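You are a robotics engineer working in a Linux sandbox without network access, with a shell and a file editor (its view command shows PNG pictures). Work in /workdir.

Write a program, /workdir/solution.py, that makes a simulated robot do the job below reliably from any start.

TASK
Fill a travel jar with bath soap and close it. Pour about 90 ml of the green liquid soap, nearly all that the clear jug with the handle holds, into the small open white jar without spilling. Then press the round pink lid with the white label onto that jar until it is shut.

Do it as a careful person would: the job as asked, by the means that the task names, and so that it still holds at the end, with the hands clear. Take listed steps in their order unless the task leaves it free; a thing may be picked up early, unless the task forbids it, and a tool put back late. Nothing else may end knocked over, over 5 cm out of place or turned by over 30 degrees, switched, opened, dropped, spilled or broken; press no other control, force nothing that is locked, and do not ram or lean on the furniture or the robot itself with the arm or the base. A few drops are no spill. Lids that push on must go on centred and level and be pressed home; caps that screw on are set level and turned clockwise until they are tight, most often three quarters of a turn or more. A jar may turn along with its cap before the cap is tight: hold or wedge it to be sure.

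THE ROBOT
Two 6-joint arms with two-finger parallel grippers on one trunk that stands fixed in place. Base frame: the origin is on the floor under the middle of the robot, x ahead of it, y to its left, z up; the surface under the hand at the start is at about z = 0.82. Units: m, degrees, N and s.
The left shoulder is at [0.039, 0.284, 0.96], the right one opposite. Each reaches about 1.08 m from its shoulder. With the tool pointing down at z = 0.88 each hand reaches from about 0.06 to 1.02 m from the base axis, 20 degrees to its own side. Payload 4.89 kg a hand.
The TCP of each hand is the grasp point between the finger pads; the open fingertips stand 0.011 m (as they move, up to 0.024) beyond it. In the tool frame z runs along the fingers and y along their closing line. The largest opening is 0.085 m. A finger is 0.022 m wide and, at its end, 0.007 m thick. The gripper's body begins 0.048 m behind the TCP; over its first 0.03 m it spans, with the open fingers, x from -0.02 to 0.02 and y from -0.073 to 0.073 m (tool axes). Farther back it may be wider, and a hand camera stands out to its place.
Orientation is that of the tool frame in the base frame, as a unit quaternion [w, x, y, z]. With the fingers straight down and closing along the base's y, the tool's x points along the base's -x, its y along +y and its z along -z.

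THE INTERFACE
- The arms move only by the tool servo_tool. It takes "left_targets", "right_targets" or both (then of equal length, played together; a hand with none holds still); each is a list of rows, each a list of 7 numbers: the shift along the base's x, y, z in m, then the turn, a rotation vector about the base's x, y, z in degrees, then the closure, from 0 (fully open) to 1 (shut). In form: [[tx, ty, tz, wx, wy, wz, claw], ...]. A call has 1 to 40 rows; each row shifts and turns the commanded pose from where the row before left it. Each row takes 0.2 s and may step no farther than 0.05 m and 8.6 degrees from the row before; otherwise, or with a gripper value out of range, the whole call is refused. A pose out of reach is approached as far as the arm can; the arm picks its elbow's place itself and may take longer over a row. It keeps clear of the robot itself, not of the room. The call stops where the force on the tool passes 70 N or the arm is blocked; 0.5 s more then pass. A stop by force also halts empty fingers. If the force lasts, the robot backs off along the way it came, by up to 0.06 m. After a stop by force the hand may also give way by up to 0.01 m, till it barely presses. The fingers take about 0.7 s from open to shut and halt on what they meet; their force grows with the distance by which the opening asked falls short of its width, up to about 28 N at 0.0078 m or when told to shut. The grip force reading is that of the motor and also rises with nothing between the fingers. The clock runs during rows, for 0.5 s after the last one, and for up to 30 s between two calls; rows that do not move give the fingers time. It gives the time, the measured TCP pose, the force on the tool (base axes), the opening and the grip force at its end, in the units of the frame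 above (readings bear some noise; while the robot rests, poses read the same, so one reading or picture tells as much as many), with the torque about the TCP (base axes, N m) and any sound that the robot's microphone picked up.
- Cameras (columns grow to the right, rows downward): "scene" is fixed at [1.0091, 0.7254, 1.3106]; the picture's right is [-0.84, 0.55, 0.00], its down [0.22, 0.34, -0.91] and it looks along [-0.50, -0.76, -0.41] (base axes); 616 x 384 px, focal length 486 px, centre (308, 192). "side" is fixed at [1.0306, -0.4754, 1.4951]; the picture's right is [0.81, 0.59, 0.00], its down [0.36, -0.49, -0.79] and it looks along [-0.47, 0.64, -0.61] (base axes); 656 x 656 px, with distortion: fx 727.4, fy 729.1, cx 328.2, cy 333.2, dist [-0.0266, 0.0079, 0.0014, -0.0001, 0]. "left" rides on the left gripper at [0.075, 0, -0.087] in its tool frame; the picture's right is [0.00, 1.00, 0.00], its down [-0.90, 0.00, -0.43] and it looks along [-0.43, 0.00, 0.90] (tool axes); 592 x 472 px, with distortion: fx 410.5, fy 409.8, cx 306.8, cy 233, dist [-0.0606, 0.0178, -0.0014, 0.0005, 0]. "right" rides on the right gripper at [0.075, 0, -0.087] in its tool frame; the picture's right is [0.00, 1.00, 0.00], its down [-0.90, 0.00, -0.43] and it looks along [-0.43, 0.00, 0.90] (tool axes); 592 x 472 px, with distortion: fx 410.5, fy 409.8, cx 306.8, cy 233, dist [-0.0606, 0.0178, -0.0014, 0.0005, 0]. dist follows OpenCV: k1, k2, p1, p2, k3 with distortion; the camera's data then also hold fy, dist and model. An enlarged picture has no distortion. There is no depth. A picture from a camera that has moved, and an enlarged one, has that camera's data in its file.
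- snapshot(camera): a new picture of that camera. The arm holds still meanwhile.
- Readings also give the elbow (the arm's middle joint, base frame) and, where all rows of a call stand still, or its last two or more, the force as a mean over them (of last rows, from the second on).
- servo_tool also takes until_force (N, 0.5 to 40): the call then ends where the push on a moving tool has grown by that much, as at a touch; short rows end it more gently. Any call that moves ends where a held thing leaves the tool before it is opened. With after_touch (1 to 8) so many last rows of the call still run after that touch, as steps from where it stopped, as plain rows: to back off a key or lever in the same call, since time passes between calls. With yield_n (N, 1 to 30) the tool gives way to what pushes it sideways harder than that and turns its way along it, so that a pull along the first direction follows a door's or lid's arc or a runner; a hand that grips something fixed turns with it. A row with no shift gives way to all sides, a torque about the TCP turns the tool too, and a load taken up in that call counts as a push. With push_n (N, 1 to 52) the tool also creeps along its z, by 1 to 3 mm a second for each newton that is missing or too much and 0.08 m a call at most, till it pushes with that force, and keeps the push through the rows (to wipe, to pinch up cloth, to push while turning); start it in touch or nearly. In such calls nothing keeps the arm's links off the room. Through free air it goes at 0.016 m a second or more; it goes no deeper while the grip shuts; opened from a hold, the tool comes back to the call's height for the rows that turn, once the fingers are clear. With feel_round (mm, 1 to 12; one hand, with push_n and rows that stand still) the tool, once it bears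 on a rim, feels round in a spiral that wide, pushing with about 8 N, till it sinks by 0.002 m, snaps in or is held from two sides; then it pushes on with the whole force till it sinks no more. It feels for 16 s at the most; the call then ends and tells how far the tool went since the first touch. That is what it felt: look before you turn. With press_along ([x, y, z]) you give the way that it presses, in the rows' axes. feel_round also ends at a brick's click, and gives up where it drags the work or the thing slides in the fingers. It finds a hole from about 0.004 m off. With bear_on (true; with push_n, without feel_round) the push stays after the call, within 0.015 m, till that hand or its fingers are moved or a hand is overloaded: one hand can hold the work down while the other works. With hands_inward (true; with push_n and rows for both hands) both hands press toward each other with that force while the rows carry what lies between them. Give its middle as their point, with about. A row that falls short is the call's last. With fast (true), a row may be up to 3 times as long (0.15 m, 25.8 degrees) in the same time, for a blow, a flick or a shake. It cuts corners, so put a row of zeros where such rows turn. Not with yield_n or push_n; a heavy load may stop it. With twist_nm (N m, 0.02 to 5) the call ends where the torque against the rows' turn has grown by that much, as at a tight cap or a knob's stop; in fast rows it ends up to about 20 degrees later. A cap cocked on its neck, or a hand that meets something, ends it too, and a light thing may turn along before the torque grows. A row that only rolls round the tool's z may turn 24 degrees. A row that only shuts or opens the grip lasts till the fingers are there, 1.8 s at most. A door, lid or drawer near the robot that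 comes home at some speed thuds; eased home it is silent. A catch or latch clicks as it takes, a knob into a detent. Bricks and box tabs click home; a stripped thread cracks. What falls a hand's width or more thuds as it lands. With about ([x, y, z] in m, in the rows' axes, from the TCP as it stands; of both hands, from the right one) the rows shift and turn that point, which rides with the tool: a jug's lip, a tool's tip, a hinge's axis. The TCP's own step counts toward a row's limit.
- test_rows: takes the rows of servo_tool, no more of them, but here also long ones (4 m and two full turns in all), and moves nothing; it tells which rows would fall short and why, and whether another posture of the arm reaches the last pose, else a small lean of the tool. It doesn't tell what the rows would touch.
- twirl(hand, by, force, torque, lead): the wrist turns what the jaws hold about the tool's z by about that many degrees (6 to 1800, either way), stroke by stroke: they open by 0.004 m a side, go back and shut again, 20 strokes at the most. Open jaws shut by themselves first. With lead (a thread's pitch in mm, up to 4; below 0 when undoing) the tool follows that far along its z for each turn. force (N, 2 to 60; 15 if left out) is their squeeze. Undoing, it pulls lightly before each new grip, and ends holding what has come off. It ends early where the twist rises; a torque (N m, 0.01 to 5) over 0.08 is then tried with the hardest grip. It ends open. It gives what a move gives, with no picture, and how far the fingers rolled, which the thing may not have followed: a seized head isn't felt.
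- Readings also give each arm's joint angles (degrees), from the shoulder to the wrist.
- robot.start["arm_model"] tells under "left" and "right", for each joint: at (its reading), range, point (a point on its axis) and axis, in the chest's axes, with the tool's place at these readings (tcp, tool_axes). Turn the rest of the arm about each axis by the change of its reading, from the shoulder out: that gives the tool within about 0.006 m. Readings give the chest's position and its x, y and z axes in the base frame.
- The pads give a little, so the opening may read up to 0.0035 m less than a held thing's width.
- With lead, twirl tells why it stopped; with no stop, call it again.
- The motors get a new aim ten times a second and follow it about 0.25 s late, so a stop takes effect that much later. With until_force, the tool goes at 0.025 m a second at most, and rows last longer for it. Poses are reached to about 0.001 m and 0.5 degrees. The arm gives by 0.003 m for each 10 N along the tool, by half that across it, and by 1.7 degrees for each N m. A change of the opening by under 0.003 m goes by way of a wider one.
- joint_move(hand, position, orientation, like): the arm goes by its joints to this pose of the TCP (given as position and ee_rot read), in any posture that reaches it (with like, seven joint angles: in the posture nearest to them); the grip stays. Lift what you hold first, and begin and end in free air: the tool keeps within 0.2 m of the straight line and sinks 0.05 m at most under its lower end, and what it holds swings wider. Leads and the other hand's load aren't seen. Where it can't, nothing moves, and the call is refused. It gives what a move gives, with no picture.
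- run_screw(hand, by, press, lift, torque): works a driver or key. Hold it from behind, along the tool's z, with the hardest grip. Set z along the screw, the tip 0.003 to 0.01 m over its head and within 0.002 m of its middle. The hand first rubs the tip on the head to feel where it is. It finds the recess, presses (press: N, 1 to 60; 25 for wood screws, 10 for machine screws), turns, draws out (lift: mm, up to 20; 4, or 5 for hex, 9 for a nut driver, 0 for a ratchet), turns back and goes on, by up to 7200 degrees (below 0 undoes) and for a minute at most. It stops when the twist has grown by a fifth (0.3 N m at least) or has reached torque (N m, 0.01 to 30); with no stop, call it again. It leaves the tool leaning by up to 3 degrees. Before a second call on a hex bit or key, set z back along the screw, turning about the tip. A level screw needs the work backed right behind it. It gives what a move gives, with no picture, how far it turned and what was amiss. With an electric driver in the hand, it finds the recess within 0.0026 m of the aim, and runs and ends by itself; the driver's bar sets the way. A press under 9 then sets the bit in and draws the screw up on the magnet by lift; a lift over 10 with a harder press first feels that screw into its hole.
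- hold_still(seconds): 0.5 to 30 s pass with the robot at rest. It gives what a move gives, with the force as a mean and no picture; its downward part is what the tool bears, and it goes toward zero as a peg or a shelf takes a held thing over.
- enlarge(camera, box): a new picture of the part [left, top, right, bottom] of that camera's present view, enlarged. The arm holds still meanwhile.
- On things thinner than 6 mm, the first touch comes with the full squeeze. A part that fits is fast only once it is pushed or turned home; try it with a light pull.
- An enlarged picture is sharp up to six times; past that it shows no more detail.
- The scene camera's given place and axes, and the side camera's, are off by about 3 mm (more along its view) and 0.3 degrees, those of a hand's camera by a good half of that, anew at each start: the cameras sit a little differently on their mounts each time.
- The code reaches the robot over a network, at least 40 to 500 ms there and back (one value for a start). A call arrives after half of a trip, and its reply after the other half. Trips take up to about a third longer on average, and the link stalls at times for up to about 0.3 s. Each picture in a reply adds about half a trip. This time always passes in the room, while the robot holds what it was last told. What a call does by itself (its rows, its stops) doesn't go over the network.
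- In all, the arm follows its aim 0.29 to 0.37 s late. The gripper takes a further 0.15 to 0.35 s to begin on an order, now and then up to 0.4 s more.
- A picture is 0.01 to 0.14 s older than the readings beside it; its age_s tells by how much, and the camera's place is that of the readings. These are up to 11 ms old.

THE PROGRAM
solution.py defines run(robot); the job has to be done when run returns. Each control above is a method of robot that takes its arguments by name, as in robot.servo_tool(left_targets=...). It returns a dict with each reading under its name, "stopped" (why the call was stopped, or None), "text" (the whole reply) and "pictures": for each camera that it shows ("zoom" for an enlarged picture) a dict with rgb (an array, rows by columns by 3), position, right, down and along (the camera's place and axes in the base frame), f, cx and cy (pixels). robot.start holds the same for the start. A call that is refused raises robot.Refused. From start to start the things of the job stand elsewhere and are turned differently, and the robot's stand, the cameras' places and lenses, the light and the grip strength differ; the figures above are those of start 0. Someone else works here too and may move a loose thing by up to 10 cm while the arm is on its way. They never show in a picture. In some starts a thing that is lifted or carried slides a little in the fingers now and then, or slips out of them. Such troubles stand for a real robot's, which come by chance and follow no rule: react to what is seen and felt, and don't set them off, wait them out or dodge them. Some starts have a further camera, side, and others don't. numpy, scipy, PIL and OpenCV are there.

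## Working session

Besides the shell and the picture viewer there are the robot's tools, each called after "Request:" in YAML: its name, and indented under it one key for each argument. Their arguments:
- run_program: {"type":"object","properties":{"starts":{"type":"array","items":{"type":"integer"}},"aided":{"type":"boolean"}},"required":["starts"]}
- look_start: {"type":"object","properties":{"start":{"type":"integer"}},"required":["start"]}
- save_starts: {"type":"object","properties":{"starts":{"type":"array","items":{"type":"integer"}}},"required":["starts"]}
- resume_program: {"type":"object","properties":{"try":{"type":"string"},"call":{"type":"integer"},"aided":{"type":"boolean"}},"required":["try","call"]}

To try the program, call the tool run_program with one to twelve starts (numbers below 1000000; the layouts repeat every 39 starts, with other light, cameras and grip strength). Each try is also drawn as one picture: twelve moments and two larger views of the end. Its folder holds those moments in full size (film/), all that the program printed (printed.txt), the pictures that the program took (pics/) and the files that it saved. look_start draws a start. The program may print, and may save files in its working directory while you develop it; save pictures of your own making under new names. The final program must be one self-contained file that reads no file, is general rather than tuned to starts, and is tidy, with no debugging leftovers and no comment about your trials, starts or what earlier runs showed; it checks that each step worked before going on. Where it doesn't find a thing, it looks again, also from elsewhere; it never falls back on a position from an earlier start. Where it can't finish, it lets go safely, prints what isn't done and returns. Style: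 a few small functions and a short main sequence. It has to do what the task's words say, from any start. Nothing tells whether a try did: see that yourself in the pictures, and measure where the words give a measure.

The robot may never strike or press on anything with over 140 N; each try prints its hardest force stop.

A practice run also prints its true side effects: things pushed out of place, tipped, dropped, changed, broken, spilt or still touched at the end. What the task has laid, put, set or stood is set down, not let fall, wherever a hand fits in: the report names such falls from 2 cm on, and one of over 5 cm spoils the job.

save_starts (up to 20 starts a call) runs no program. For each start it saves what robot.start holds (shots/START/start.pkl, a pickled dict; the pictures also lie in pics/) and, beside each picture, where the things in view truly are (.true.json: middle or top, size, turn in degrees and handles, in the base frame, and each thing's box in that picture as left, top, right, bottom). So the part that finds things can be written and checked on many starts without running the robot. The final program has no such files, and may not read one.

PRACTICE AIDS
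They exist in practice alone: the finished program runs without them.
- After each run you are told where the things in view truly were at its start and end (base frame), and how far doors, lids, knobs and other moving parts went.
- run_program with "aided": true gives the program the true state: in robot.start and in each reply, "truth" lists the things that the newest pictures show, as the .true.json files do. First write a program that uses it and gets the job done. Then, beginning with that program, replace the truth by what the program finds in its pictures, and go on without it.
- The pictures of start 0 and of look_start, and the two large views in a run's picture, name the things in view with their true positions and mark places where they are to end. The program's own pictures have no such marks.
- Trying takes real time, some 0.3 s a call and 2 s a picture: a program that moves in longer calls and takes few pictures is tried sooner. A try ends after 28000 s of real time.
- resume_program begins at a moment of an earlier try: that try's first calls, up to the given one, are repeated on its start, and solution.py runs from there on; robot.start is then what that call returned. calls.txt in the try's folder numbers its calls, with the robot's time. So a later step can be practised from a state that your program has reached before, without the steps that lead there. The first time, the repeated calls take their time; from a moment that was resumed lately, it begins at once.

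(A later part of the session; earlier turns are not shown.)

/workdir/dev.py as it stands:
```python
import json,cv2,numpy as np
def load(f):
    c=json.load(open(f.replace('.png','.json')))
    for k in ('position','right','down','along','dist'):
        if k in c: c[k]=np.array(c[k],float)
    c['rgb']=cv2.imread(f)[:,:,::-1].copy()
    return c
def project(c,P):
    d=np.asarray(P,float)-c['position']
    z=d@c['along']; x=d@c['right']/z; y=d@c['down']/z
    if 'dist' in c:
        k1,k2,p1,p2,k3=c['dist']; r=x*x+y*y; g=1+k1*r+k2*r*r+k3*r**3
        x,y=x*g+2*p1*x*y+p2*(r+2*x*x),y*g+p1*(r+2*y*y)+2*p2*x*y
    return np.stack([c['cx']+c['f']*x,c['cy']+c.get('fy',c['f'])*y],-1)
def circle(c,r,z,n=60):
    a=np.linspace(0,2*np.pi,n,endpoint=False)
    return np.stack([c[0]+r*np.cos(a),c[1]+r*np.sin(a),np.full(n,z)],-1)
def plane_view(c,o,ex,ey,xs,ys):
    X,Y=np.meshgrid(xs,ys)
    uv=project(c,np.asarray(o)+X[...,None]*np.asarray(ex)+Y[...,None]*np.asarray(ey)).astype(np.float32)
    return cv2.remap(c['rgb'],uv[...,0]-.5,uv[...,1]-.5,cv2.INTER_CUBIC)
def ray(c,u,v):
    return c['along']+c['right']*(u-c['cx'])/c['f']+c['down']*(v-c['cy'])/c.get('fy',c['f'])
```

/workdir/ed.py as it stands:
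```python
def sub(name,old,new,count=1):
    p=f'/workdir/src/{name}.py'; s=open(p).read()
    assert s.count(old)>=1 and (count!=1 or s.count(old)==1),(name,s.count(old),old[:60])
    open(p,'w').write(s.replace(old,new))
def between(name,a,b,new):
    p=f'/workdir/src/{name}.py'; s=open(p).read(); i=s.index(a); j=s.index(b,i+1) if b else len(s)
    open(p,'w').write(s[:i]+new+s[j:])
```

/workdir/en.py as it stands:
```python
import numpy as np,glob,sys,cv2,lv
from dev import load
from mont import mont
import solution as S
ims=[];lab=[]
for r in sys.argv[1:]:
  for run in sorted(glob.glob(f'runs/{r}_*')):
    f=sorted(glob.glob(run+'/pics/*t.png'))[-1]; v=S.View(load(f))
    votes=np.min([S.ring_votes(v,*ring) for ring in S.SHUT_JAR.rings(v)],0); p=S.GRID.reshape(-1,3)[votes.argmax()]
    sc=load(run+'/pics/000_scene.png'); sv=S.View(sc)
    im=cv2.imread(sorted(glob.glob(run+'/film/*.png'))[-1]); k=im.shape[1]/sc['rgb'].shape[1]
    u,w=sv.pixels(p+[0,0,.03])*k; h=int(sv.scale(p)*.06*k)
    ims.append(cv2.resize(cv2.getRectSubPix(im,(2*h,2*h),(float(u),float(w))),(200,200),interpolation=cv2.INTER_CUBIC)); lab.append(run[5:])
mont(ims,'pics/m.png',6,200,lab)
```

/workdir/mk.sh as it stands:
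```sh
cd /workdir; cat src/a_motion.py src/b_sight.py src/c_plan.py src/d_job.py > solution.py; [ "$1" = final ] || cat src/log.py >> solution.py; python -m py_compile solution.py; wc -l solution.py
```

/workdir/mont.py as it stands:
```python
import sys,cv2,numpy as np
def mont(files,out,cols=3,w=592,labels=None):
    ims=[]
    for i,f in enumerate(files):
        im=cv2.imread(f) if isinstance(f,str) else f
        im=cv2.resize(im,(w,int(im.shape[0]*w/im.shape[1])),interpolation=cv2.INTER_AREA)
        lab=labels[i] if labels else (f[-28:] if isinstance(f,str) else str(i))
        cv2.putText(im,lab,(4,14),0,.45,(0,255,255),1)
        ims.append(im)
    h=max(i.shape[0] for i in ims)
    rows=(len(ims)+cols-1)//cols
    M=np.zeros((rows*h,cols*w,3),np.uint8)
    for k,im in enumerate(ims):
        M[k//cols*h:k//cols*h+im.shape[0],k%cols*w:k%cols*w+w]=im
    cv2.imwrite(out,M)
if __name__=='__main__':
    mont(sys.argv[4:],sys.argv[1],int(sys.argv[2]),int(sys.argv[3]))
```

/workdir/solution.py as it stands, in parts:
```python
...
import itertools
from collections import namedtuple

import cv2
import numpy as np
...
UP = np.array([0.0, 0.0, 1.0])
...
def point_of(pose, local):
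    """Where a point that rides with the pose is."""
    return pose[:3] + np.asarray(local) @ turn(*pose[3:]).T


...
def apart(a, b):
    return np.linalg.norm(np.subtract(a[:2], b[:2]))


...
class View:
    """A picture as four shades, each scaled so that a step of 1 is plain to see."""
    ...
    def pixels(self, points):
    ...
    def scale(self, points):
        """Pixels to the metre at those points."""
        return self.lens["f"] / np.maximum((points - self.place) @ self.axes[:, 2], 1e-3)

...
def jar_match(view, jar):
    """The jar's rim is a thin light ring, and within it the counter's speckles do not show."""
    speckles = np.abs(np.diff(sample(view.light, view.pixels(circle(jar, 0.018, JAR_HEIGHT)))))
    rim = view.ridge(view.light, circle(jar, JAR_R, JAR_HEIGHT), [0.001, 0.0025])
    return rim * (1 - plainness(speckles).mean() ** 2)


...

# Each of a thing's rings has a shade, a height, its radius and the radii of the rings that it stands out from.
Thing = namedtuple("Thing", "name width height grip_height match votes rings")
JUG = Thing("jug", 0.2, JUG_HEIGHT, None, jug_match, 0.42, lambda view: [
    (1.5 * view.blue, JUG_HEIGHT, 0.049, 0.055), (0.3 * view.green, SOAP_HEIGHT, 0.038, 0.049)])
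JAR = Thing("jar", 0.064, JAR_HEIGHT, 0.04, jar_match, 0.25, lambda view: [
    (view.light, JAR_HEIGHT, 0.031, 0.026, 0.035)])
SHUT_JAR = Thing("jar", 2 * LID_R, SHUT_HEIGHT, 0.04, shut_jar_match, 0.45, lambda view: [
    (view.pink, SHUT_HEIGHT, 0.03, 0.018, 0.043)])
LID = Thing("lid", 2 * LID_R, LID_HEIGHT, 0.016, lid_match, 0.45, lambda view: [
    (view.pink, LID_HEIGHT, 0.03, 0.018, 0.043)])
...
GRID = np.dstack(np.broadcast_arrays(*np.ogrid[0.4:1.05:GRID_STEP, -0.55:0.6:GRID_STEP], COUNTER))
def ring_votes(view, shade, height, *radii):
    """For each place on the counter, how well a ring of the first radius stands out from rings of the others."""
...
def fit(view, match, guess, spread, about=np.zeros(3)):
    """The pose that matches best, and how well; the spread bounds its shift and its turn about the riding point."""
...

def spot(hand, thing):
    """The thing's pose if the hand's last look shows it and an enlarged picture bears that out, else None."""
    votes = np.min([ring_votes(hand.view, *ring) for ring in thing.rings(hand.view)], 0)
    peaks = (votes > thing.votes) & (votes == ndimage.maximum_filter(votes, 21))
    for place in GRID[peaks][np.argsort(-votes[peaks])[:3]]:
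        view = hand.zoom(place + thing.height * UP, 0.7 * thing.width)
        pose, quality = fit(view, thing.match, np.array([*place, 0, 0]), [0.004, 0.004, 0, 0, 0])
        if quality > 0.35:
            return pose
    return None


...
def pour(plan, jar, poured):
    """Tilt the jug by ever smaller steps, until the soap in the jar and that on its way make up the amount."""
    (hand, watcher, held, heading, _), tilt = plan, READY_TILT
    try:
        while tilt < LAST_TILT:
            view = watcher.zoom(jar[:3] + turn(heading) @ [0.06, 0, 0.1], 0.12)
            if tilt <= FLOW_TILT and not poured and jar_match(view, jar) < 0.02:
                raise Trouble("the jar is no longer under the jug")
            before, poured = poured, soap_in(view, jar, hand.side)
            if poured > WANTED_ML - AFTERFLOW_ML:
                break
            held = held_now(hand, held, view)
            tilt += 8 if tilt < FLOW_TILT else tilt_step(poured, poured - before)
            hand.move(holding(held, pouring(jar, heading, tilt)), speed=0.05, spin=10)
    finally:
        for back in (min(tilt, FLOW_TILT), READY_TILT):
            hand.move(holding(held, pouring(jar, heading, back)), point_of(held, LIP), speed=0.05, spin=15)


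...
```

```bash
cd /workdir && cp solution.py old/solution_024.py && cat > e2.py <<'E'
from ed import *
sub('b_sight','''def spot(hand''','''def match_from_afar(thing, view, pose):
    """The thing's match, allowing for a camera that sits a little nearer or farther than it is said to."""
    ray = np.array([*(point_of(pose, thing.height * UP) - view.place), 0, 0])
    return max(thing.match(view, pose + error * ray) for error in (-0.015, 0, 0.015))


def spot(hand''')
sub('b_sight','fit(view, thing.match, np.array([*place','fit(view, partial(match_from_afar, thing), np.array([*place')
sub('a_motion','from collections import namedtuple\n','from collections import namedtuple\nfrom functools import partial\n')
sub('d_job','jar_match(view, jar) < 0.02','match_from_afar(JAR, view, jar) < 0.05')
E
python e2.py && sh mk.sh final && python chk.py | tail -2 && cat > t28.py <<'E'
# replay every spot() zoom with the old and the new match
import numpy as np,glob,sys,time
from functools import partial
from dev import load
import solution as S
from scipy import ndimage
R={}
for run in sorted(glob.glob(f'runs/{sys.argv[1]}_*')):
    for f in sorted(glob.glob(run+'/pics/*.png')):
        if f.split('/')[-1].startswith('000'): continue
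        if not f.endswith('zoom.png'): look=f; peaks=None; k=0; continue
        k+=1
        if k>4: continue
        if peaks is None:
            v=S.View(load(look)); peaks=[]
            for T in (S.JUG,S.JAR,S.LID):
                votes=np.min([S.ring_votes(v,*r) for r in T.rings(v)],0)
                pk=(votes==ndimage.maximum_filter(votes,21))&(votes>T.votes); peaks+=[(T,p) for p in S.GRID[pk]]
        p=load(f); z=S.View(p); h,w=p['rgb'].shape[:2]; keep=[]
        for T,place in peaks:
            top=place+T.height*S.UP
            if np.linalg.norm(z.pixels(top)-[w/2,h/2])<(0.3 if T is S.JUG else 0.1)*w and 0.8<h/2/z.scale(top)/(0.7*T.width)<1.35:
                g=np.array([*place,0,0]); a,qa=S.fit(z,T.match,g,[.004,.004,0,0,0]); t=time.process_time(); b,qb=S.fit(z,partial(S.match_from_afar,T),g,[.004,.004,0,0,0])
                R.setdefault(T.name,[]).append((qa,qb,S.apart(a,b)*1e3,time.process_time()-t))
            else: keep.append((T,place))
        peaks=keep
for n,r in R.items():
    r=np.array(r); ok=r[:,1]>0.35
    print(n,len(r),'accepted',ok.sum(),'lowest old',np.sort(r[ok,0])[:5].round(2),'new',np.sort(r[ok,1])[:5].round(2),'| highest rejected',np.sort(r[~ok,1])[-3:].round(2),'| shift mm',np.percentile(r[ok,2],[50,95,100]).round(2),'time',r[:,3].mean().round(2))
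E
(python t28.py '02[12]' > pics/a.txt &  python t28.py '02[34]' > pics/b.txt; wait); cat pics/a.txt pics/b.txt
```

```text
807 solution.py
unused methods []
87 functions; longest [(24, 'fill_jar'), (18, 'shut_jar'), (17, 'pour'), (15, 'turn_lid_over'), (14, 'take_jug')]
jug 60 accepted 58 lowest old [0.41 0.43 0.43 0.44 0.44] new [0.41 0.43 0.43 0.44 0.49] | highest rejected [0.29 0.33] | shift mm [0.12 0.74 0.94] time 0.3
jar 97 accepted 76 lowest old [0.7  0.76 0.77 0.78 0.78] new [0.7  0.76 0.78 0.79 0.8 ] | highest rejected [0.27 0.3  0.3 ] | shift mm [0.02 0.25 0.34] time 0.41
lid 30 accepted 30 lowest old [0.7  0.71 0.72 0.73 0.73] new [0.81 0.82 0.82 0.82 0.82] | highest rejected [] | shift mm [0.02 0.24 0.3 ] time 0.25
jar 103 accepted 88 lowest old [0.24 0.24 0.24 0.25 0.25] new [0.7  0.81 0.82 0.85 0.86] | highest rejected [0.27 0.28 0.29] | shift mm [0.09 0.66 0.76] time 0.4
jug 71 accepted 70 lowest old [0.39 0.42 0.42 0.43 0.44] new [0.39 0.42 0.46 0.48 0.48] | highest rejected [0.29] | shift mm [0.05 0.38 0.51] time 0.28
lid 27 accepted 27 lowest old [0.5  0.65 0.65 0.69 0.69] new [0.55 0.79 0.8  0.82 0.82] | highest rejected [] | shift mm [0.04 0.39 0.86] time 0.25
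```

```bash
cd /workdir && cat > t29.py <<'E'
import numpy as np,glob,sys,lv
from functools import partial
from dev import load
import solution as S
from scipy import ndimage
np.set_printoptions(linewidth=200,suppress=True)
low=[];chk=[];above=[]
for run in sorted(glob.glob(f'runs/{sys.argv[1]}_*')):
    F=[f for f in sorted(glob.glob(run+'/pics/*.png')) if not f.split('/')[-1].startswith('000')]
    for i,(a,b) in enumerate(zip(F,F[1:])):
        if a.endswith('zoom.png') or not b.endswith('zoom.png'): continue
        p=load(a); v=S.View(p)
        T=S.JAR if p['along'][2]>-0.75 else S.JUG
        votes=np.min([S.ring_votes(v,*r) for r in T.rings(v)],0)
        if votes.max()<T.votes: continue
        place=S.GRID.reshape(-1,3)[votes.argmax()]; z=S.View(load(b))
        if T is S.JUG and z.scale(place)>2500: continue
        pose,q=S.fit(z,partial(S.match_from_afar,T),np.array([*place,0,0]),[.004,.004,0,0,0])
        if T is S.JUG:
            if p['position'][2]<1.25: above.append(q)
            if q<0.45: low.append((b[9:].replace('/pics',''),place[:2].round(2).tolist(),round(float(q),2),'above' if p['position'][2]<1.25 else 'search'))
        elif all(f.endswith('zoom.png') for f in F[i+1:i+6]):
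            chk.append(min(S.match_from_afar(S.JAR,S.View(load(f)),pose) for f in F[i+3:i+6]))
print(*low,sep='\n'); print('above',np.sort(above)[:6].round(2)); print('pour check',np.sort(chk)[:8].round(2))
E
(python t29.py '02[12]' > pics/a.txt &  python t29.py '02[34]' > pics/b.txt; wait); cat pics/a.txt pics/b.txt
```

```text
('start29/004_zoom.png', [0.65, 0.02], 0.29, 'search')
('start41/005_zoom.png', [0.71, -0.0], 0.41, 'search')
('start46/009_zoom.png', [0.73, 0.37], 0.43, 'search')
('start46/045_zoom.png', [0.73, 0.36], 0.43, 'search')
('start46/080_zoom.png', [0.73, 0.37], 0.44, 'search')
('start55/010_zoom.png', [0.69, 0.1], 0.33, 'search')
above [0.5  0.51 0.53 0.55 0.56 0.57]
pour check [0.26 0.3  0.36 0.41 0.43 0.43 0.47 0.48]
('start2777/011_zoom.png', [0.74, 0.27], 0.39, 'search')
('start6681/009_zoom.png', [0.73, 0.18], 0.42, 'search')
('start35129/004_zoom.png', [0.65, 0.02], 0.29, 'search')
above [0.55 0.56 0.56 0.57 0.57 0.6 ]
pour check [0.37 0.38 0.45 0.45 0.5  0.51 0.52 0.52]
```

```bash
cd /workdir && cat > e2.py <<'E'
from ed import *
sub('b_sight','''# Each of a thing's rings has a shade, a height, its radius and the radii of the rings that it stands out from.
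Thing = namedtuple("Thing", "name width height grip_height match votes rings")''','''# A thing counts as seen where its rings get that many votes and its match has that quality.
# Each ring has a shade, a height, its radius and the radii of the rings that it stands out from.
Thing = namedtuple("Thing", "name width height grip_height match quality votes rings")''')
sub('b_sight','jug_match, 0.42,','jug_match, 0.35, 0.42,')
sub('b_sight',' jar_match, 0.25,',' jar_match, 0.5, 0.25,')
sub('b_sight','shut_jar_match, 0.45,','shut_jar_match, 0.35, 0.45,')
sub('b_sight',' lid_match, 0.45,',' lid_match, 0.35, 0.45,')
sub('b_sight','quality > 0.35:','quality > thing.quality:')
E
python e2.py && sh mk.sh final && python chk.py | tail -2 && cp -r src old/src_025 && cat > t30.py <<'E'
import numpy as np,glob
from dev import load
import solution as S
np.set_printoptions(linewidth=200,suppress=True)
R=[]
for run in sorted(glob.glob('runs/02[1-4]_*')):
    if '2777' in run: continue
    F=sorted(glob.glob(run+'/pics/*t.png')); v=S.View(load(F[-1]))
    votes=np.min([S.ring_votes(v,*ring) for ring in S.SHUT_JAR.rings(v)],0); p=np.array([*S.GRID.reshape(-1,3)[votes.argmax()],0,0])
    j,q=S.fit(S.View(load(F[-2])),S.full_jar_match,p,[.009,.009,.008,0,0])
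    j[3]=np.degrees(np.arctan2(*-v.axes[1::-1,1])); k,q2=S.fit(v,S.shut_jar_match,j,[.008,.008,.008,0,12],S.SHUT_HEIGHT*S.UP)
    R.append(((j[2]-.82)*1e3,q,k[4],q2))
R=np.array(R); print('z',np.sort(R[:,0]).round(1)); print('q',np.sort(R[:,1])[:6].round(2)); print('lean',np.sort(R[:,2])[[0,1,2,-3,-2,-1]].round(1),'q',np.sort(R[:,3])[:4].round(2))
E
python t30.py
```

```text
808 solution.py
unused methods []
87 functions; longest [(24, 'fill_jar'), (18, 'shut_jar'), (17, 'pour'), (15, 'turn_lid_over'), (14, 'take_jug')]
z [-6.1 -4.9 -3.6 -3.4 -2.7 -2.4 -2.1 -2.1 -1.9 -1.8 -1.8 -1.8 -1.4 -1.3 -1.1 -1.1 -1.  -1.  -0.6 -0.5 -0.5 -0.4 -0.3 -0.1 -0.1 -0.1  0.   0.1  0.1  0.2  0.2  0.3  0.4  0.5  0.6  0.7  0.7  0.7  1.
  1.3  1.8  1.8  2.   2.1  3.2  3.4  3.6]
q [0.4  0.49 0.51 0.53 0.53 0.53]
lean [-0.9 -0.9 -0.7  0.5  0.5  0.7] q [0.65 0.65 0.66 0.66]
```

Request:
run_program:
  starts: [31227,27325,58528,62433,66338,70208,74107,78023,81915,85826,89702,93622]

```text
start 31227: the program ran to its end; ended at 140 s after 85 calls; force stops 0; side effects: none; picture: runs/025_start31227/film.png
truly, at the start (base frame, m): water jug middle [0.647, 0.011, 0.883], turned 132.0 degrees; face cream jar middle [0.675, -0.137, 0.845], turned -170.0 degrees; lid middle [0.7, -0.23, 0.825], turned 0.0 degrees
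truly, at the end (base frame, m): water jug middle [0.647, 0.01, 0.883], turned 132.0 degrees; face cream jar middle [0.672, -0.14, 0.845], turned -170.0 degrees; hand towel middle [0.33, -0.716, 1.06], its own corners [[0.519, -0.705, 0.871], [0.143, -0.711, 0.874], [0.145, -0.735, 0.902], [0.504, -0.732, 0.905]], 5% lying open; lid middle [0.672, -0.14, 0.868], turned 1.0 degrees
truly, parts that move: hair dryer switch slides from 0 (shut) to 12 (open) mm: -0 at the start, -0 to -0 on the way, -0 at the end; curling iron clamp turns from 0 (shut) to 18 (open) degrees: -0 at the start, -0 to -0 on the way, -0 at the end; jewelry cleaner start key slides from 0 (shut) to 2 (open) mm: -0 at the start, -0 to -0 on the way, -0 at the end; hair drawer slides from 0 (shut) to 370 (open) mm: 0 at the start, 0 to 0 on the way, 0 at the end; makeup drawer slides from 0 (shut) to 370 (open) mm: 0 at the start, 0 to 0 on the way, 0 at the end; jewelry cleaner lid turns from 0 (shut) to 105 (open) degrees: -0 at the start, -0 to -0 on the way, -0 at the end; curling iron switch slides from 0 (shut) to 12 (open) mm: 0 at the start, 0 to 0 on the way, 0 at the end
The jar holds about 91 ml.
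The jar is filled and shut.

start 27325: the program ran to its end; ended at 174 s after 90 calls; force stops 0; side effects: none; picture: runs/025_start27325/film.png
truly, at the start (base frame, m): water jug middle [0.626, 0.171, 0.883], turned 41.0 degrees; face cream jar middle [0.692, -0.073, 0.845], turned 86.0 degrees; lid middle [0.65, -0.18, 0.825], turned 0.0 degrees; sink stopper middle [0.82, 0.215, 0.835], turned 0.0 degrees; gold ring middle [0.84, -0.13, 0.823], turned 0.0 degrees
truly, at the end (base frame, m): water jug middle [0.626, 0.173, 0.883], turned 41.0 degrees; face cream jar middle [0.691, -0.073, 0.845], turned 85.0 degrees; hand towel middle [0.28, -0.666, 1.06], its own corners [[0.469, -0.655, 0.871], [0.093, -0.661, 0.874], [0.095, -0.685, 0.902], [0.454, -0.682, 0.905]], 5% lying open
truly, parts that move: jewelry cleaner start key slides from 0 (shut) to 2 (open) mm: -0 at the start, -0 to -0 on the way, -0 at the end; hair dryer switch slides from 0 (shut) to 12 (open) mm: -0 at the start, -0 to -0 on the way, -0 at the end; curling iron clamp turns from 0 (shut) to 18 (open) degrees: -0 at the start, -0 to -0 on the way, -0 at the end; jewelry cleaner lid turns from 0 (shut) to 105 (open) degrees: -0 at the start, -0 to -0 on the way, -0 at the end; hair drawer slides from 0 (shut) to 370 (open) mm: 0 at the start, 0 to 0 on the way, 0 at the end; curling iron switch slides from 0 (shut) to 12 (open) mm: 0 at the start, 0 to 0 on the way, 0 at the end; makeup drawer slides from 0 (shut) to 370 (open) mm: 0 at the start, 0 to 0 on the way, 0 at the end
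The jar holds about 91 ml.
The jar is filled and shut.

start 58528: the program ran to its end; ended at 175 s after 89 calls; force stops 0; side effects: none; picture: runs/025_start58528/film.png
truly, at the start (base frame, m): water jug middle [0.71, 0.212, 0.883], turned 7.0 degrees; face cream jar middle [0.779, -0.022, 0.845], turned -2.0 degrees; lid middle [0.75, -0.18, 0.825], turned 0.0 degrees; hand towel middle [0.38, -0.666, 1.06], its own corners [[0.569, -0.655, 0.871], [0.193, -0.661, 0.874], [0.195, -0.685, 0.902], [0.554, -0.682, 0.905]], 5% lying open; silver bangle middle [0.95, -0.37, 0.824], turned 0.0 degrees
truly, at the end (base frame, m): water jug middle [0.709, 0.212, 0.883], turned 6.0 degrees; face cream jar middle [0.779, -0.021, 0.845], turned -2.0 degrees; hand towel middle [0.38, -0.666, 1.06], its own corners [[0.569, -0.655, 0.871], [0.193, -0.661, 0.874], [0.195, -0.685, 0.902], [0.554, -0.682, 0.905]], 5% lying open
truly, parts that move: hair dryer switch slides from 0 (shut) to 12 (open) mm: -0 at the start, -0 to -0 on the way, -0 at the end; makeup drawer slides from 0 (shut) to 370 (open) mm: 0 at the start, 0 to 0 on the way, 0 at the end; curling iron clamp turns from 0 (shut) to 18 (open) degrees: -0 at the start, -0 to -0 on the way, -0 at the end; jewelry cleaner start key slides from 0 (shut) to 2 (open) mm: -0 at the start, -0 to -0 on the way, -0 at the end; jewelry cleaner lid turns from 0 (shut) to 105 (open) degrees: -0 at the start, -0 to -0 on the way, -0 at the end; hair drawer slides from 0 (shut) to 370 (open) mm: 0 at the start, 0 to 0 on the way, 0 at the end; curling iron switch slides from 0 (shut) to 12 (open) mm: 0 at the start, 0 to 0 on the way, 0 at the end
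The jar holds about 92 ml.
The jar is filled and shut.

start 62433: the program ran to its end; ended at 218 s after 116 calls; force stops 0; side effects: none; picture: runs/025_start62433/film.png
truly, at the start (base frame, m): water jug middle [0.68, 0.311, 0.883], turned -178.0 degrees; face cream jar middle [0.796, -0.045, 0.845], turned -74.0 degrees; lid middle [0.75, -0.18, 0.825], turned 0.0 degrees; hand towel middle [0.38, -0.666, 1.06], its own corners [[0.569, -0.655, 0.871], [0.193, -0.661, 0.874], [0.195, -0.685, 0.902], [0.554, -0.682, 0.905]], 5% lying open
truly, at the end (base frame, m): water jug middle [0.68, 0.315, 0.883], turned -177.0 degrees; face cream jar middle [0.796, -0.044, 0.845], turned -73.0 degrees; hand towel middle [0.38, -0.666, 1.06], its own corners [[0.569, -0.655, 0.871], [0.193, -0.661, 0.874], [0.195, -0.685, 0.902], [0.554, -0.682, 0.905]], 5% lying open
truly, parts that move: hair dryer switch slides from 0 (shut) to 12 (open) mm: -0 at the start, -0 to -0 on the way, -0 at the end; makeup drawer slides from 0 (shut) to 370 (open) mm: 0 at the start, 0 to 0 on the way, 0 at the end; jewelry cleaner start key slides from 0 (shut) to 2 (open) mm: -0 at the start, -0 to -0 on the way, -0 at the end; curling iron clamp turns from 0 (shut) to 18 (open) degrees: -0 at the start, -0 to -0 on the way, -0 at the end; jewelry cleaner lid turns from 0 (shut) to 105 (open) degrees: -0 at the start, -0 to -0 on the way, -0 at the end; hair drawer slides from 0 (shut) to 370 (open) mm: 0 at the start, 0 to 0 on the way, 0 at the end; curling iron switch slides from 0 (shut) to 12 (open) mm: 0 at the start, 0 to 0 on the way, 0 at the end
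Trying again, as the jug has slipped in the fingers.
The jar holds about 92 ml.
The jar is filled and shut.

start 66338: the program ran to its end; ended at 164 s after 91 calls; force stops 0; side effects: none; picture: runs/025_start66338/film.png
truly, at the start (base frame, m): water jug middle [0.588, 0.264, 0.883], turned 16.0 degrees; face cream jar middle [0.681, -0.011, 0.845], turned 143.0 degrees; lid middle [0.65, -0.18, 0.825], turned 0.0 degrees; sink stopper middle [0.82, 0.215, 0.835], turned 0.0 degrees; hair dryer switch middle [0.883, 0.252, 0.865], slid to -0.0 (shut 0.0, open 0.012); gold ring middle [0.84, -0.13, 0.823], turned 0.0 degrees
truly, at the end (base frame, m): water jug middle [0.589, 0.263, 0.883], turned 16.0 degrees; face cream jar middle [0.68, -0.011, 0.845], turned 143.0 degrees; hand towel middle [0.28, -0.666, 1.06], its own corners [[0.469, -0.655, 0.871], [0.093, -0.661, 0.874], [0.095, -0.685, 0.902], [0.454, -0.682, 0.905]], 5% lying open
truly, parts that move: hair dryer switch slides from 0 (shut) to 12 (open) mm: -0 at the start, -0 to -0 on the way, -0 at the end; jewelry cleaner start key slides from 0 (shut) to 2 (open) mm: -0 at the start, -0 to -0 on the way, -0 at the end; curling iron clamp turns from 0 (shut) to 18 (open) degrees: -0 at the start, -0 to -0 on the way, -0 at the end; jewelry cleaner lid turns from 0 (shut) to 105 (open) degrees: -0 at the start, -0 to -0 on the way, -0 at the end; hair drawer slides from 0 (shut) to 370 (open) mm: 0 at the start, 0 to 0 on the way, 0 at the end; curling iron switch slides from 0 (shut) to 12 (open) mm: 0 at the start, 0 to 0 on the way, 0 at the end; makeup drawer slides from 0 (shut) to 370 (open) mm: 0 at the start, 0 to 0 on the way, 0 at the end
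The jar holds about 94 ml.
The jar is filled and shut.

start 70208: the program ran to its end; ended at 218 s after 129 calls; force stops 0; side effects: none; picture: runs/025_start70208/film.png
truly, at the start (base frame, m): water jug middle [0.714, 0.28, 0.883], turned 77.0 degrees; face cream jar middle [0.873, -0.228, 0.845], turned 73.0 degrees; hand towel middle [0.38, -0.616, 1.06], its own corners [[0.569, -0.605, 0.871], [0.193, -0.611, 0.874], [0.195, -0.635, 0.902], [0.554, -0.632, 0.905]], 5% lying open
truly, at the end (base frame, m): water jug middle [0.716, 0.28, 0.883], turned 77.0 degrees; face cream jar middle [0.873, -0.227, 0.845], turned 74.0 degrees; hand towel middle [0.38, -0.616, 1.06], its own corners [[0.569, -0.605, 0.871], [0.193, -0.611, 0.874], [0.195, -0.635, 0.902], [0.554, -0.632, 0.905]], 5% lying open
truly, parts that move: hair dryer switch slides from 0 (shut) to 12 (open) mm: -0 at the start, -0 to -0 on the way, -0 at the end; jewelry cleaner start key slides from 0 (shut) to 2 (open) mm: -0 at the start, -0 to -0 on the way, -0 at the end; jewelry cleaner lid turns from 0 (shut) to 105 (open) degrees: -0 at the start, -0 to -0 on the way, -0 at the end; hair drawer slides from 0 (shut) to 370 (open) mm: 0 at the start, 0 to 0 on the way, 0 at the end; nail lamp tray slides from 0 (shut) to 105 (open) mm: 0 at the start, 0 to 0 on the way, 0 at the end; curling iron clamp turns from 0 (shut) to 18 (open) degrees: -0 at the start, -0 to -0 on the way, -0 at the end; makeup drawer slides from 0 (shut) to 370 (open) mm: 0 at the start, 0 to 0 on the way, 0 at the end; curling iron switch slides from 0 (shut) to 12 (open) mm: 0 at the start, 0 to 0 on the way, 0 at the end
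The jar holds about 93 ml.
The jar is filled and shut.

start 74107: the program ran to its end; ended at 330 s after 179 calls; force stops 0; side effects: none; picture: runs/025_start74107/film.png
truly, at the start (base frame, m): water jug middle [0.713, 0.378, 0.883], turned 67.0 degrees; face cream jar middle [0.77, 0.177, 0.845], turned -61.0 degrees
truly, at the end (base frame, m): water jug middle [0.712, 0.373, 0.883], turned 66.0 degrees; face cream jar middle [0.77, 0.177, 0.845], turned -61.0 degrees; hand towel middle [0.38, -0.666, 1.06], its own corners [[0.569, -0.655, 0.871], [0.193, -0.661, 0.874], [0.195, -0.685, 0.902], [0.554, -0.682, 0.905]], 5% lying open
truly, parts that move: hair dryer switch slides from 0 (shut) to 12 (open) mm: -0 at the start, -0 to -0 on the way, -0 at the end; makeup drawer slides from 0 (shut) to 370 (open) mm: 0 at the start, 0 to 0 on the way, 0 at the end; curling iron clamp turns from 0 (shut) to 18 (open) degrees: -0 at the start, -0 to -0 on the way, -0 at the end; jewelry cleaner start key slides from 0 (shut) to 2 (open) mm: -0 at the start, -0 to -0 on the way, -0 at the end; curling iron switch slides from 0 (shut) to 12 (open) mm: 0 at the start, 0 to 0 on the way, 0 at the end; jewelry cleaner lid turns from 0 (shut) to 105 (open) degrees: -0 at the start, -0 to -0 on the way, -0 at the end; hair drawer slides from 0 (shut) to 370 (open) mm: 0 at the start, 0 to 0 on the way, 0 at the end
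Trying again, as the jug has slipped in the fingers.
The jar holds about 89 ml.
Trying again, as the lid is not home on the jar.
The jar is filled and shut.

start 78023: the program ran to its end; ended at 233 s after 121 calls; force stops 0; side effects: none; picture: runs/025_start78023/film.png
truly, at the start (base frame, m): water jug middle [0.72, 0.24, 0.883], turned 0.0 degrees; face cream jar middle [0.6, 0.168, 0.845], turned 154.0 degrees; lid middle [0.65, -0.13, 0.825], turned 0.0 degrees; gold ring middle [0.84, -0.08, 0.823], turned 0.0 degrees; jewelry cleaner start key middle [0.89, -0.158, 0.87], slid to -0.0 (shut 0.0, open 0.002); sponge middle [0.85, 0.11, 0.836]
truly, at the end (base frame, m): water jug middle [0.722, 0.239, 0.883], turned 0.0 degrees; face cream jar middle [0.6, 0.169, 0.845], turned 154.0 degrees; hand towel middle [0.28, -0.616, 1.06], its own corners [[0.469, -0.605, 0.871], [0.093, -0.611, 0.874], [0.095, -0.635, 0.902], [0.454, -0.632, 0.905]], 5% lying open; lid middle [0.6, 0.169, 0.868], turned 158.0 degrees
truly, parts that move: jewelry cleaner start key slides from 0 (shut) to 2 (open) mm: -0 at the start, -0 to -0 on the way, -0 at the end; hair dryer switch slides from 0 (shut) to 12 (open) mm: -0 at the start, -0 to -0 on the way, -0 at the end; curling iron clamp turns from 0 (shut) to 18 (open) degrees: -0 at the start, -0 to -0 on the way, -0 at the end; curling iron switch slides from 0 (shut) to 12 (open) mm: 0 at the start, 0 to 0 on the way, 0 at the end; makeup drawer slides from 0 (shut) to 370 (open) mm: 0 at the start, 0 to 0 on the way, 0 at the end; jewelry cleaner lid turns from 0 (shut) to 105 (open) degrees: -0 at the start, -0 to -0 on the way, -0 at the end; hair drawer slides from 0 (shut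) to 370 (open) mm: 0 at the start, 0 to 0 on the way, 0 at the end
The jar holds about 89 ml.
Trying again, as the right hand was held up: stopped in row 16 (right hand): the held thing left the tool; the commanded pose is now the measured one.
The jar is filled and shut.

start 81915: the program ran to its end; ended at 273 s after 125 calls; force stops 0; side effects: none; picture: runs/025_start81915/film.png
truly, at the start (base frame, m): water jug middle [0.634, 0.077, 0.883], turned -102.0 degrees; face cream jar middle [0.798, 0.079, 0.845], turned -106.0 degrees; lid middle [0.7, -0.18, 0.825], turned 0.0 degrees
truly, at the end (base frame, m): water jug middle [0.633, 0.076, 0.883], turned -103.0 degrees; face cream jar middle [0.798, 0.079, 0.845], turned -106.0 degrees; hand towel middle [0.33, -0.666, 1.06], its own corners [[0.519, -0.655, 0.871], [0.143, -0.661, 0.874], [0.145, -0.685, 0.902], [0.504, -0.682, 0.905]], 5% lying open
truly, parts that move: hair dryer switch slides from 0 (shut) to 12 (open) mm: -0 at the start, -0 to -0 on the way, -0 at the end; curling iron clamp turns from 0 (shut) to 18 (open) degrees: -0 at the start, -0 to -0 on the way, -0 at the end; jewelry cleaner start key slides from 0 (shut) to 2 (open) mm: -0 at the start, -0 to -0 on the way, -0 at the end; jewelry cleaner lid turns from 0 (shut) to 105 (open) degrees: -0 at the start, -0 to -0 on the way, -0 at the end; hair drawer slides from 0 (shut) to 370 (open) mm: 0 at the start, 0 to 0 on the way, 0 at the end; curling iron switch slides from 0 (shut) to 12 (open) mm: 0 at the start, 0 to 0 on the way, 0 at the end
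Trying again, as the jug has slipped in the fingers.
The jar holds about 89 ml.
The jar is filled and shut.

start 85826: the program ran to its end; ended at 477 s after 192 calls; force stops 0; side effects: none; picture: runs/025_start85826/film.png
truly, at the start (base frame, m): water jug middle [0.589, 0.157, 0.883], turned -70.0 degrees; face cream jar middle [0.733, 0.106, 0.845], turned -112.0 degrees; lid middle [0.65, -0.13, 0.825], turned 0.0 degrees; gold ring middle [0.84, -0.08, 0.823], turned 0.0 degrees; jewelry cleaner start key middle [0.89, -0.158, 0.87], slid to -0.0 (shut 0.0, open 0.002)
truly, at the end (base frame, m): water jug middle [0.586, 0.158, 0.883], turned -70.0 degrees; face cream jar middle [0.732, 0.107, 0.845], turned -111.0 degrees; hand towel middle [0.28, -0.616, 1.06], its own corners [[0.469, -0.605, 0.871], [0.093, -0.611, 0.874], [0.095, -0.635, 0.902], [0.454, -0.632, 0.905]], 5% lying open
truly, parts that move: jewelry cleaner start key slides from 0 (shut) to 2 (open) mm: -0 at the start, -0 to -0 on the way, -0 at the end; hair dryer switch slides from 0 (shut) to 12 (open) mm: -0 at the start, -0 to -0 on the way, -0 at the end; curling iron clamp turns from 0 (shut) to 18 (open) degrees: -0 at the start, -0 to -0 on the way, -0 at the end; makeup drawer slides from 0 (shut) to 370 (open) mm: 0 at the start, 0 to 0 on the way, 0 at the end; jewelry cleaner lid turns from 0 (shut) to 105 (open) degrees: -0 at the start, -0 to -0 on the way, -0 at the end; curling iron switch slides from 0 (shut) to 12 (open) mm: 0 at the start, 0 to 0 on the way, 0 at the end; hair drawer slides from 0 (shut) to 370 (open) mm: 0 at the start, 0 to 0 on the way, 0 at the end
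Trying again, as the jug has slipped in the fingers.
Trying again, as the jug has slipped in the fingers.
Trying again, as the jug has slipped in the fingers.
The jar holds about 94 ml.
Trying again, as the right hand was held up: stopped in row 10 (right hand): the held thing left the tool; the commanded pose is now the measured one.
The jar is filled and shut.

start 89702: the program ran to its end; ended at 172 s after 86 calls; force stops 0; side effects: none; picture: runs/025_start89702/film.png
truly, at the start (base frame, m): water jug middle [0.69, -0.001, 0.883], turned 75.0 degrees; face cream jar middle [0.888, -0.263, 0.845], turned -89.0 degrees; hand towel middle [0.38, -0.666, 1.06], its own corners [[0.569, -0.655, 0.871], [0.193, -0.661, 0.874], [0.195, -0.685, 0.902], [0.554, -0.682, 0.905]], 5% lying open; lid middle [0.75, -0.18, 0.825], turned 0.0 degrees
truly, at the end (base frame, m): water jug middle [0.689, 0.0, 0.883], turned 75.0 degrees; face cream jar middle [0.888, -0.263, 0.845], turned -89.0 degrees; hand towel middle [0.38, -0.666, 1.06], its own corners [[0.569, -0.655, 0.871], [0.193, -0.661, 0.874], [0.195, -0.685, 0.902], [0.554, -0.682, 0.905]], 5% lying open
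truly, parts that move: jewelry cleaner start key slides from 0 (shut) to 2 (open) mm: -0 at the start, -0 to -0 on the way, -0 at the end; curling iron clamp turns from 0 (shut) to 18 (open) degrees: -0 at the start, -0 to -0 on the way, -0 at the end; jewelry cleaner lid turns from 0 (shut) to 105 (open) degrees: -0 at the start, -0 to -0 on the way, -0 at the end; hair dryer switch slides from 0 (shut) to 12 (open) mm: -0 at the start, -0 to -0 on the way, -0 at the end; hair drawer slides from 0 (shut) to 370 (open) mm: 0 at the start, 0 to 0 on the way, 0 at the end; curling iron switch slides from 0 (shut) to 12 (open) mm: 0 at the start, 0 to 0 on the way, 0 at the end; hand soap pump slides from 0 (shut) to 12 (open) mm: -0 at the start, -0 to -0 on the way, -0 at the end; nail lamp timer key slides from 0 (shut) to 2 (open) mm: -0 at the start, -0 to -0 on the way, -0 at the end
The jar holds about 90 ml.
The jar is filled and shut.

start 93622: the program ran to its end; ended at 144 s after 89 calls; force stops 0; side effects: none; picture: runs/025_start93622/film.png
truly, at the start (base frame, m): water jug middle [0.641, 0.171, 0.883], turned 86.0 degrees; face cream jar middle [0.555, 0.018, 0.845], turned -12.0 degrees; lid middle [0.65, -0.18, 0.825], turned 0.0 degrees; sink stopper middle [0.82, 0.215, 0.835], turned 0.0 degrees; hair dryer switch middle [0.883, 0.252, 0.865], slid to -0.0 (shut 0.0, open 0.012); powder brush middle [0.84, 0.5, 0.89], turned 0.0 degrees
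truly, at the end (base frame, m): water jug middle [0.643, 0.173, 0.883], turned 86.0 degrees; face cream jar middle [0.555, 0.017, 0.845], turned -12.0 degrees; hand towel middle [0.28, -0.666, 1.06], its own corners [[0.469, -0.655, 0.871], [0.093, -0.661, 0.874], [0.095, -0.685, 0.902], [0.454, -0.682, 0.905]], 5% lying open
truly, parts that move: hair dryer switch slides from 0 (shut) to 12 (open) mm: -0 at the start, -0 to -0 on the way, -0 at the end; jewelry cleaner start key slides from 0 (shut) to 2 (open) mm: -0 at the start, -0 to -0 on the way, -0 at the end; curling iron clamp turns from 0 (shut) to 18 (open) degrees: -0 at the start, -0 to -0 on the way, -0 at the end; makeup drawer slides from 0 (shut) to 370 (open) mm: 0 at the start, 0 to 0 on the way, 0 at the end; hair drawer slides from 0 (shut) to 370 (open) mm: 0 at the start, 0 to 0 on the way, 0 at the end; jewelry cleaner lid turns from 0 (shut) to 105 (open) degrees: -0 at the start, -0 to -0 on the way, -0 at the end; curling iron switch slides from 0 (shut) to 12 (open) mm: 0 at the start, 0 to 0 on the way, 0 at the end
The jar holds about 91 ml.
The jar is filled and shut.
```

```bash
cd /workdir && python en.py 025 && ls pics | head; ls; wc -l solution.py; python chk.py
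```

```text
Q.npy
a.txt
b.txt
ends24.png
grasp.png
jarfits.pkl
jargood.pkl
m.png
m1.png
m2.png
__pycache__
base.py
chk.py
dev.py
ds.py
e1.py
e2.py
ed.py
en.py
ev.py
ev3.py
hq.py
kin.py
lg.sh
lv.py
mk.sh
mkt.sh
mont.py
mv.py
old
p1.py
p2.py
pics
runs
shots
sm.py
solution.py
src
start0
t1.py
t10.py
t11.py
t12.py
t13.py
t14.py
t15.py
t16.py
t17.py
t18.py
t19.py
t2.py
t20.py
t21.py
t22.py
t23.py
t24.py
t25.py
t26.py
t27.py
t28.py
t29.py
t3.py
t30.py
t4.py
t5.py
t6.py
t7.py
t8.py
t9.py
tab.py
x1.py
x2.py
x3.py
808 solution.py
unused top ['run']
once top ['JAR_DEPTH', 'WRIST_ASIDE', 'CARRY_TILT', 'CAMERA_LEAN', 'LABEL_R', 'SHOULDER', 'FINGERTIP', 'REACH', 'WRIST_AHEAD', 'LID_ON_JAR', 'AFTERFLOW_ML', 'TOLERANCE_ML', 'JAR_R']
unused methods []
unused methods []
unused methods []
87 functions; longest [(24, 'fill_jar'), (18, 'shut_jar'), (17, 'pour'), (15, 'turn_lid_over'), (14, 'take_jug')]
```

View /workdir/pics/m.png

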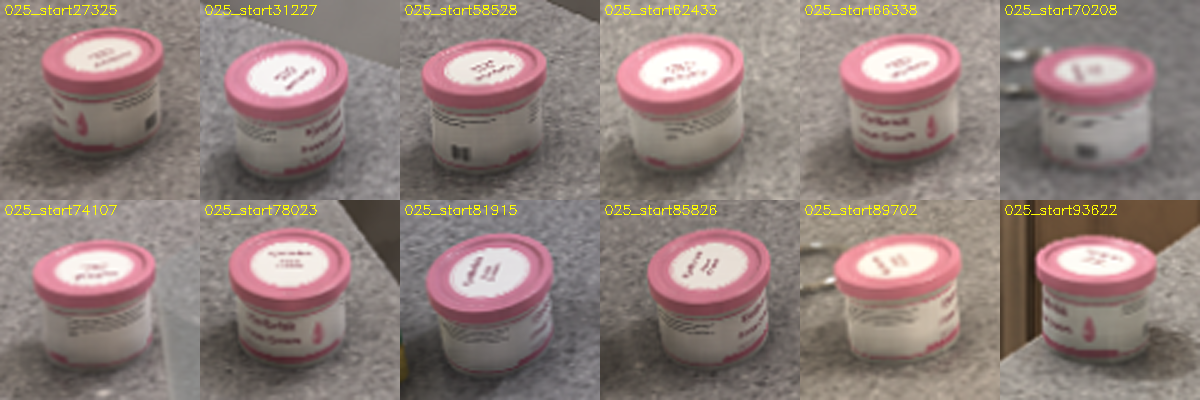

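```bash
cd /workdir && cat en.py; cat lv.py; ls runs | tail -14; ls runs/025*74107* 
```

```text
import numpy as np,glob,sys,cv2,lv
from dev import load
from mont import mont
import solution as S
ims=[];lab=[]
for r in sys.argv[1:]:
  for run in sorted(glob.glob(f'runs/{r}_*')):
    f=sorted(glob.glob(run+'/pics/*t.png'))[-1]; v=S.View(load(f))
    votes=np.min([S.ring_votes(v,*ring) for ring in S.SHUT_JAR.rings(v)],0); p=S.GRID.reshape(-1,3)[votes.argmax()]
    sc=load(run+'/pics/000_scene.png'); sv=S.View(sc)
    im=cv2.imread(sorted(glob.glob(run+'/film/*.png'))[-1]); k=im.shape[1]/sc['rgb'].shape[1]
    u,w=sv.pixels(p+[0,0,.03])*k; h=int(sv.scale(p)*.06*k)
    ims.append(cv2.resize(cv2.getRectSubPix(im,(2*h,2*h),(float(u),float(w))),(200,200),interpolation=cv2.INTER_CUBIC)); lab.append(run[5:])
mont(ims,'pics/m.png',6,200,lab)
import numpy as np,glob,sys,json
from dev import load
import solution as S
def levels(run):
    F=sorted(glob.glob(run+'/pics/*_zoom.png')); P=[load(f) for f in F]
    import collections
    key=[tuple(np.round(p['position'],2)) for p in P]
    pos=np.array([p['position'] for p in P]); n=[(np.linalg.norm(pos-q,axis=1)<0.003).sum() for q in pos]; c=pos[np.argmax(n)]
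    I=[i for i in range(len(P)) if np.linalg.norm(pos[i]-c)<0.003]
    p=P[I[0]]; v=S.View(p); h,w=p['rgb'].shape[:2]
    d=p['along']+p['right']*(w/2-p['cx'])/p['f']+p['down']*(h/2-p['cy'])/p['f']; q=p['position']+d*(0.869-p['position'][2])/d[2]
    jar,ql=S.fit(v,S.jar_match,np.array([*q[:2],.82,0,0]),[.006,.006,0,0,0])
    side=1 if S.View(P[I[2]]).pixels(jar[:3])[0]>P[I[2]]['rgb'].shape[1]/2 else -1
    return jar,side,[(F[i][-12:-9],P[i]['f']>1.5*P[I[2]]['f'],S.soap_in(S.View(P[i]),jar,side)) for i in I[1:]]
if __name__=='__main__':
  for run in sorted(glob.glob(f'runs/{sys.argv[1]}_*')):
    jar,side,L=levels(run)
    print(run[5:],side,' '.join(f'[{l:.0f}]' if z else f'{l:.0f}' for n,z,l in L))
024_start50736
024_start54637
025_start27325
025_start31227
025_start58528
025_start62433
025_start66338
025_start70208
025_start74107
025_start78023
025_start81915
025_start85826
025_start89702
025_start93622
calls.txt
film
film.png
pics
printed.txt
solution.py
```

```bash
cd /workdir && cmp solution.py runs/025_start74107/solution.py && echo same; python lv.py 025; for r in runs/025_*; do echo "== $r"; cat $r/printed.txt | cut -c1-200; done
```

```text
same
025_start27325 1 [0] 0 0 0 0 0 0 45 60 72 79 83 87 [91]
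025_start31227 1 [0] 0 0 0 0 0 0 37 59 74 80 86 89 [92]
025_start58528 1 [0] 0 0 0 0 0 0 42 61 72 78 82 86 91 [92]
025_start62433 1 [0] 0 0 0 0 0 0 35 56 71 80 84 87 [92]
025_start66338 1 [0] 0 0 0 0 0 0 34 57 70 79 82 86 89 [94]
025_start70208 1 [0] 0 0 0 0 0 0 26 44 58 69 77 82 85 89 [93]
025_start74107 1 [0] 0 0 0 0 0 0 26 45 62 74 80 84 87 [89]
025_start78023 1 [0] 0 0 0 0 0 0 27 46 61 72 79 84 88 [90]
025_start81915 1 [0] 0 0 0 0 0 0 26 47 62 70 77 82 86 [89]
025_start85826 1 [0] 0 0 0 0 0 0 0 47 59 59 59 70 88 [95]
025_start89702 -1 [0] 0 0 0 0 0 0 0 62 75 83 88 [90]
025_start93622 1 [0] 0 0 0 0 0 0 27 43 60 69 77 82 87 [91]
== runs/025_start27325
The jar holds about 91 ml.
The jar is filled and shut.
== runs/025_start31227
The jar holds about 91 ml.
The jar is filled and shut.
== runs/025_start58528
The jar holds about 92 ml.
The jar is filled and shut.
== runs/025_start62433
Trying again, as the jug has slipped in the fingers.
The jar holds about 92 ml.
The jar is filled and shut.
== runs/025_start66338
The jar holds about 94 ml.
The jar is filled and shut.
== runs/025_start70208
The jar holds about 93 ml.
The jar is filled and shut.
== runs/025_start74107
Trying again, as the jug has slipped in the fingers.
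The jar holds about 89 ml.
Trying again, as the lid is not home on the jar.
The jar is filled and shut.
== runs/025_start78023
The jar holds about 89 ml.
Trying again, as the right hand was held up: stopped in row 16 (right hand): the held thing left the tool; the commanded pose is now the measured one.
The jar is filled and shut.
== runs/025_start81915
Trying again, as the jug has slipped in the fingers.
The jar holds about 89 ml.
The jar is filled and shut.
== runs/025_start85826
Trying again, as the jug has slipped in the fingers.
Trying again, as the jug has slipped in the fingers.
Trying again, as the jug has slipped in the fingers.
The jar holds about 94 ml.
Trying again, as the right hand was held up: stopped in row 10 (right hand): the held thing left the tool; the commanded pose is now the measured one.
The jar is filled and shut.
== runs/025_start89702
The jar holds about 90 ml.
The jar is filled and shut.
== runs/025_start93622
The jar holds about 91 ml.
The jar is filled and shut.
```

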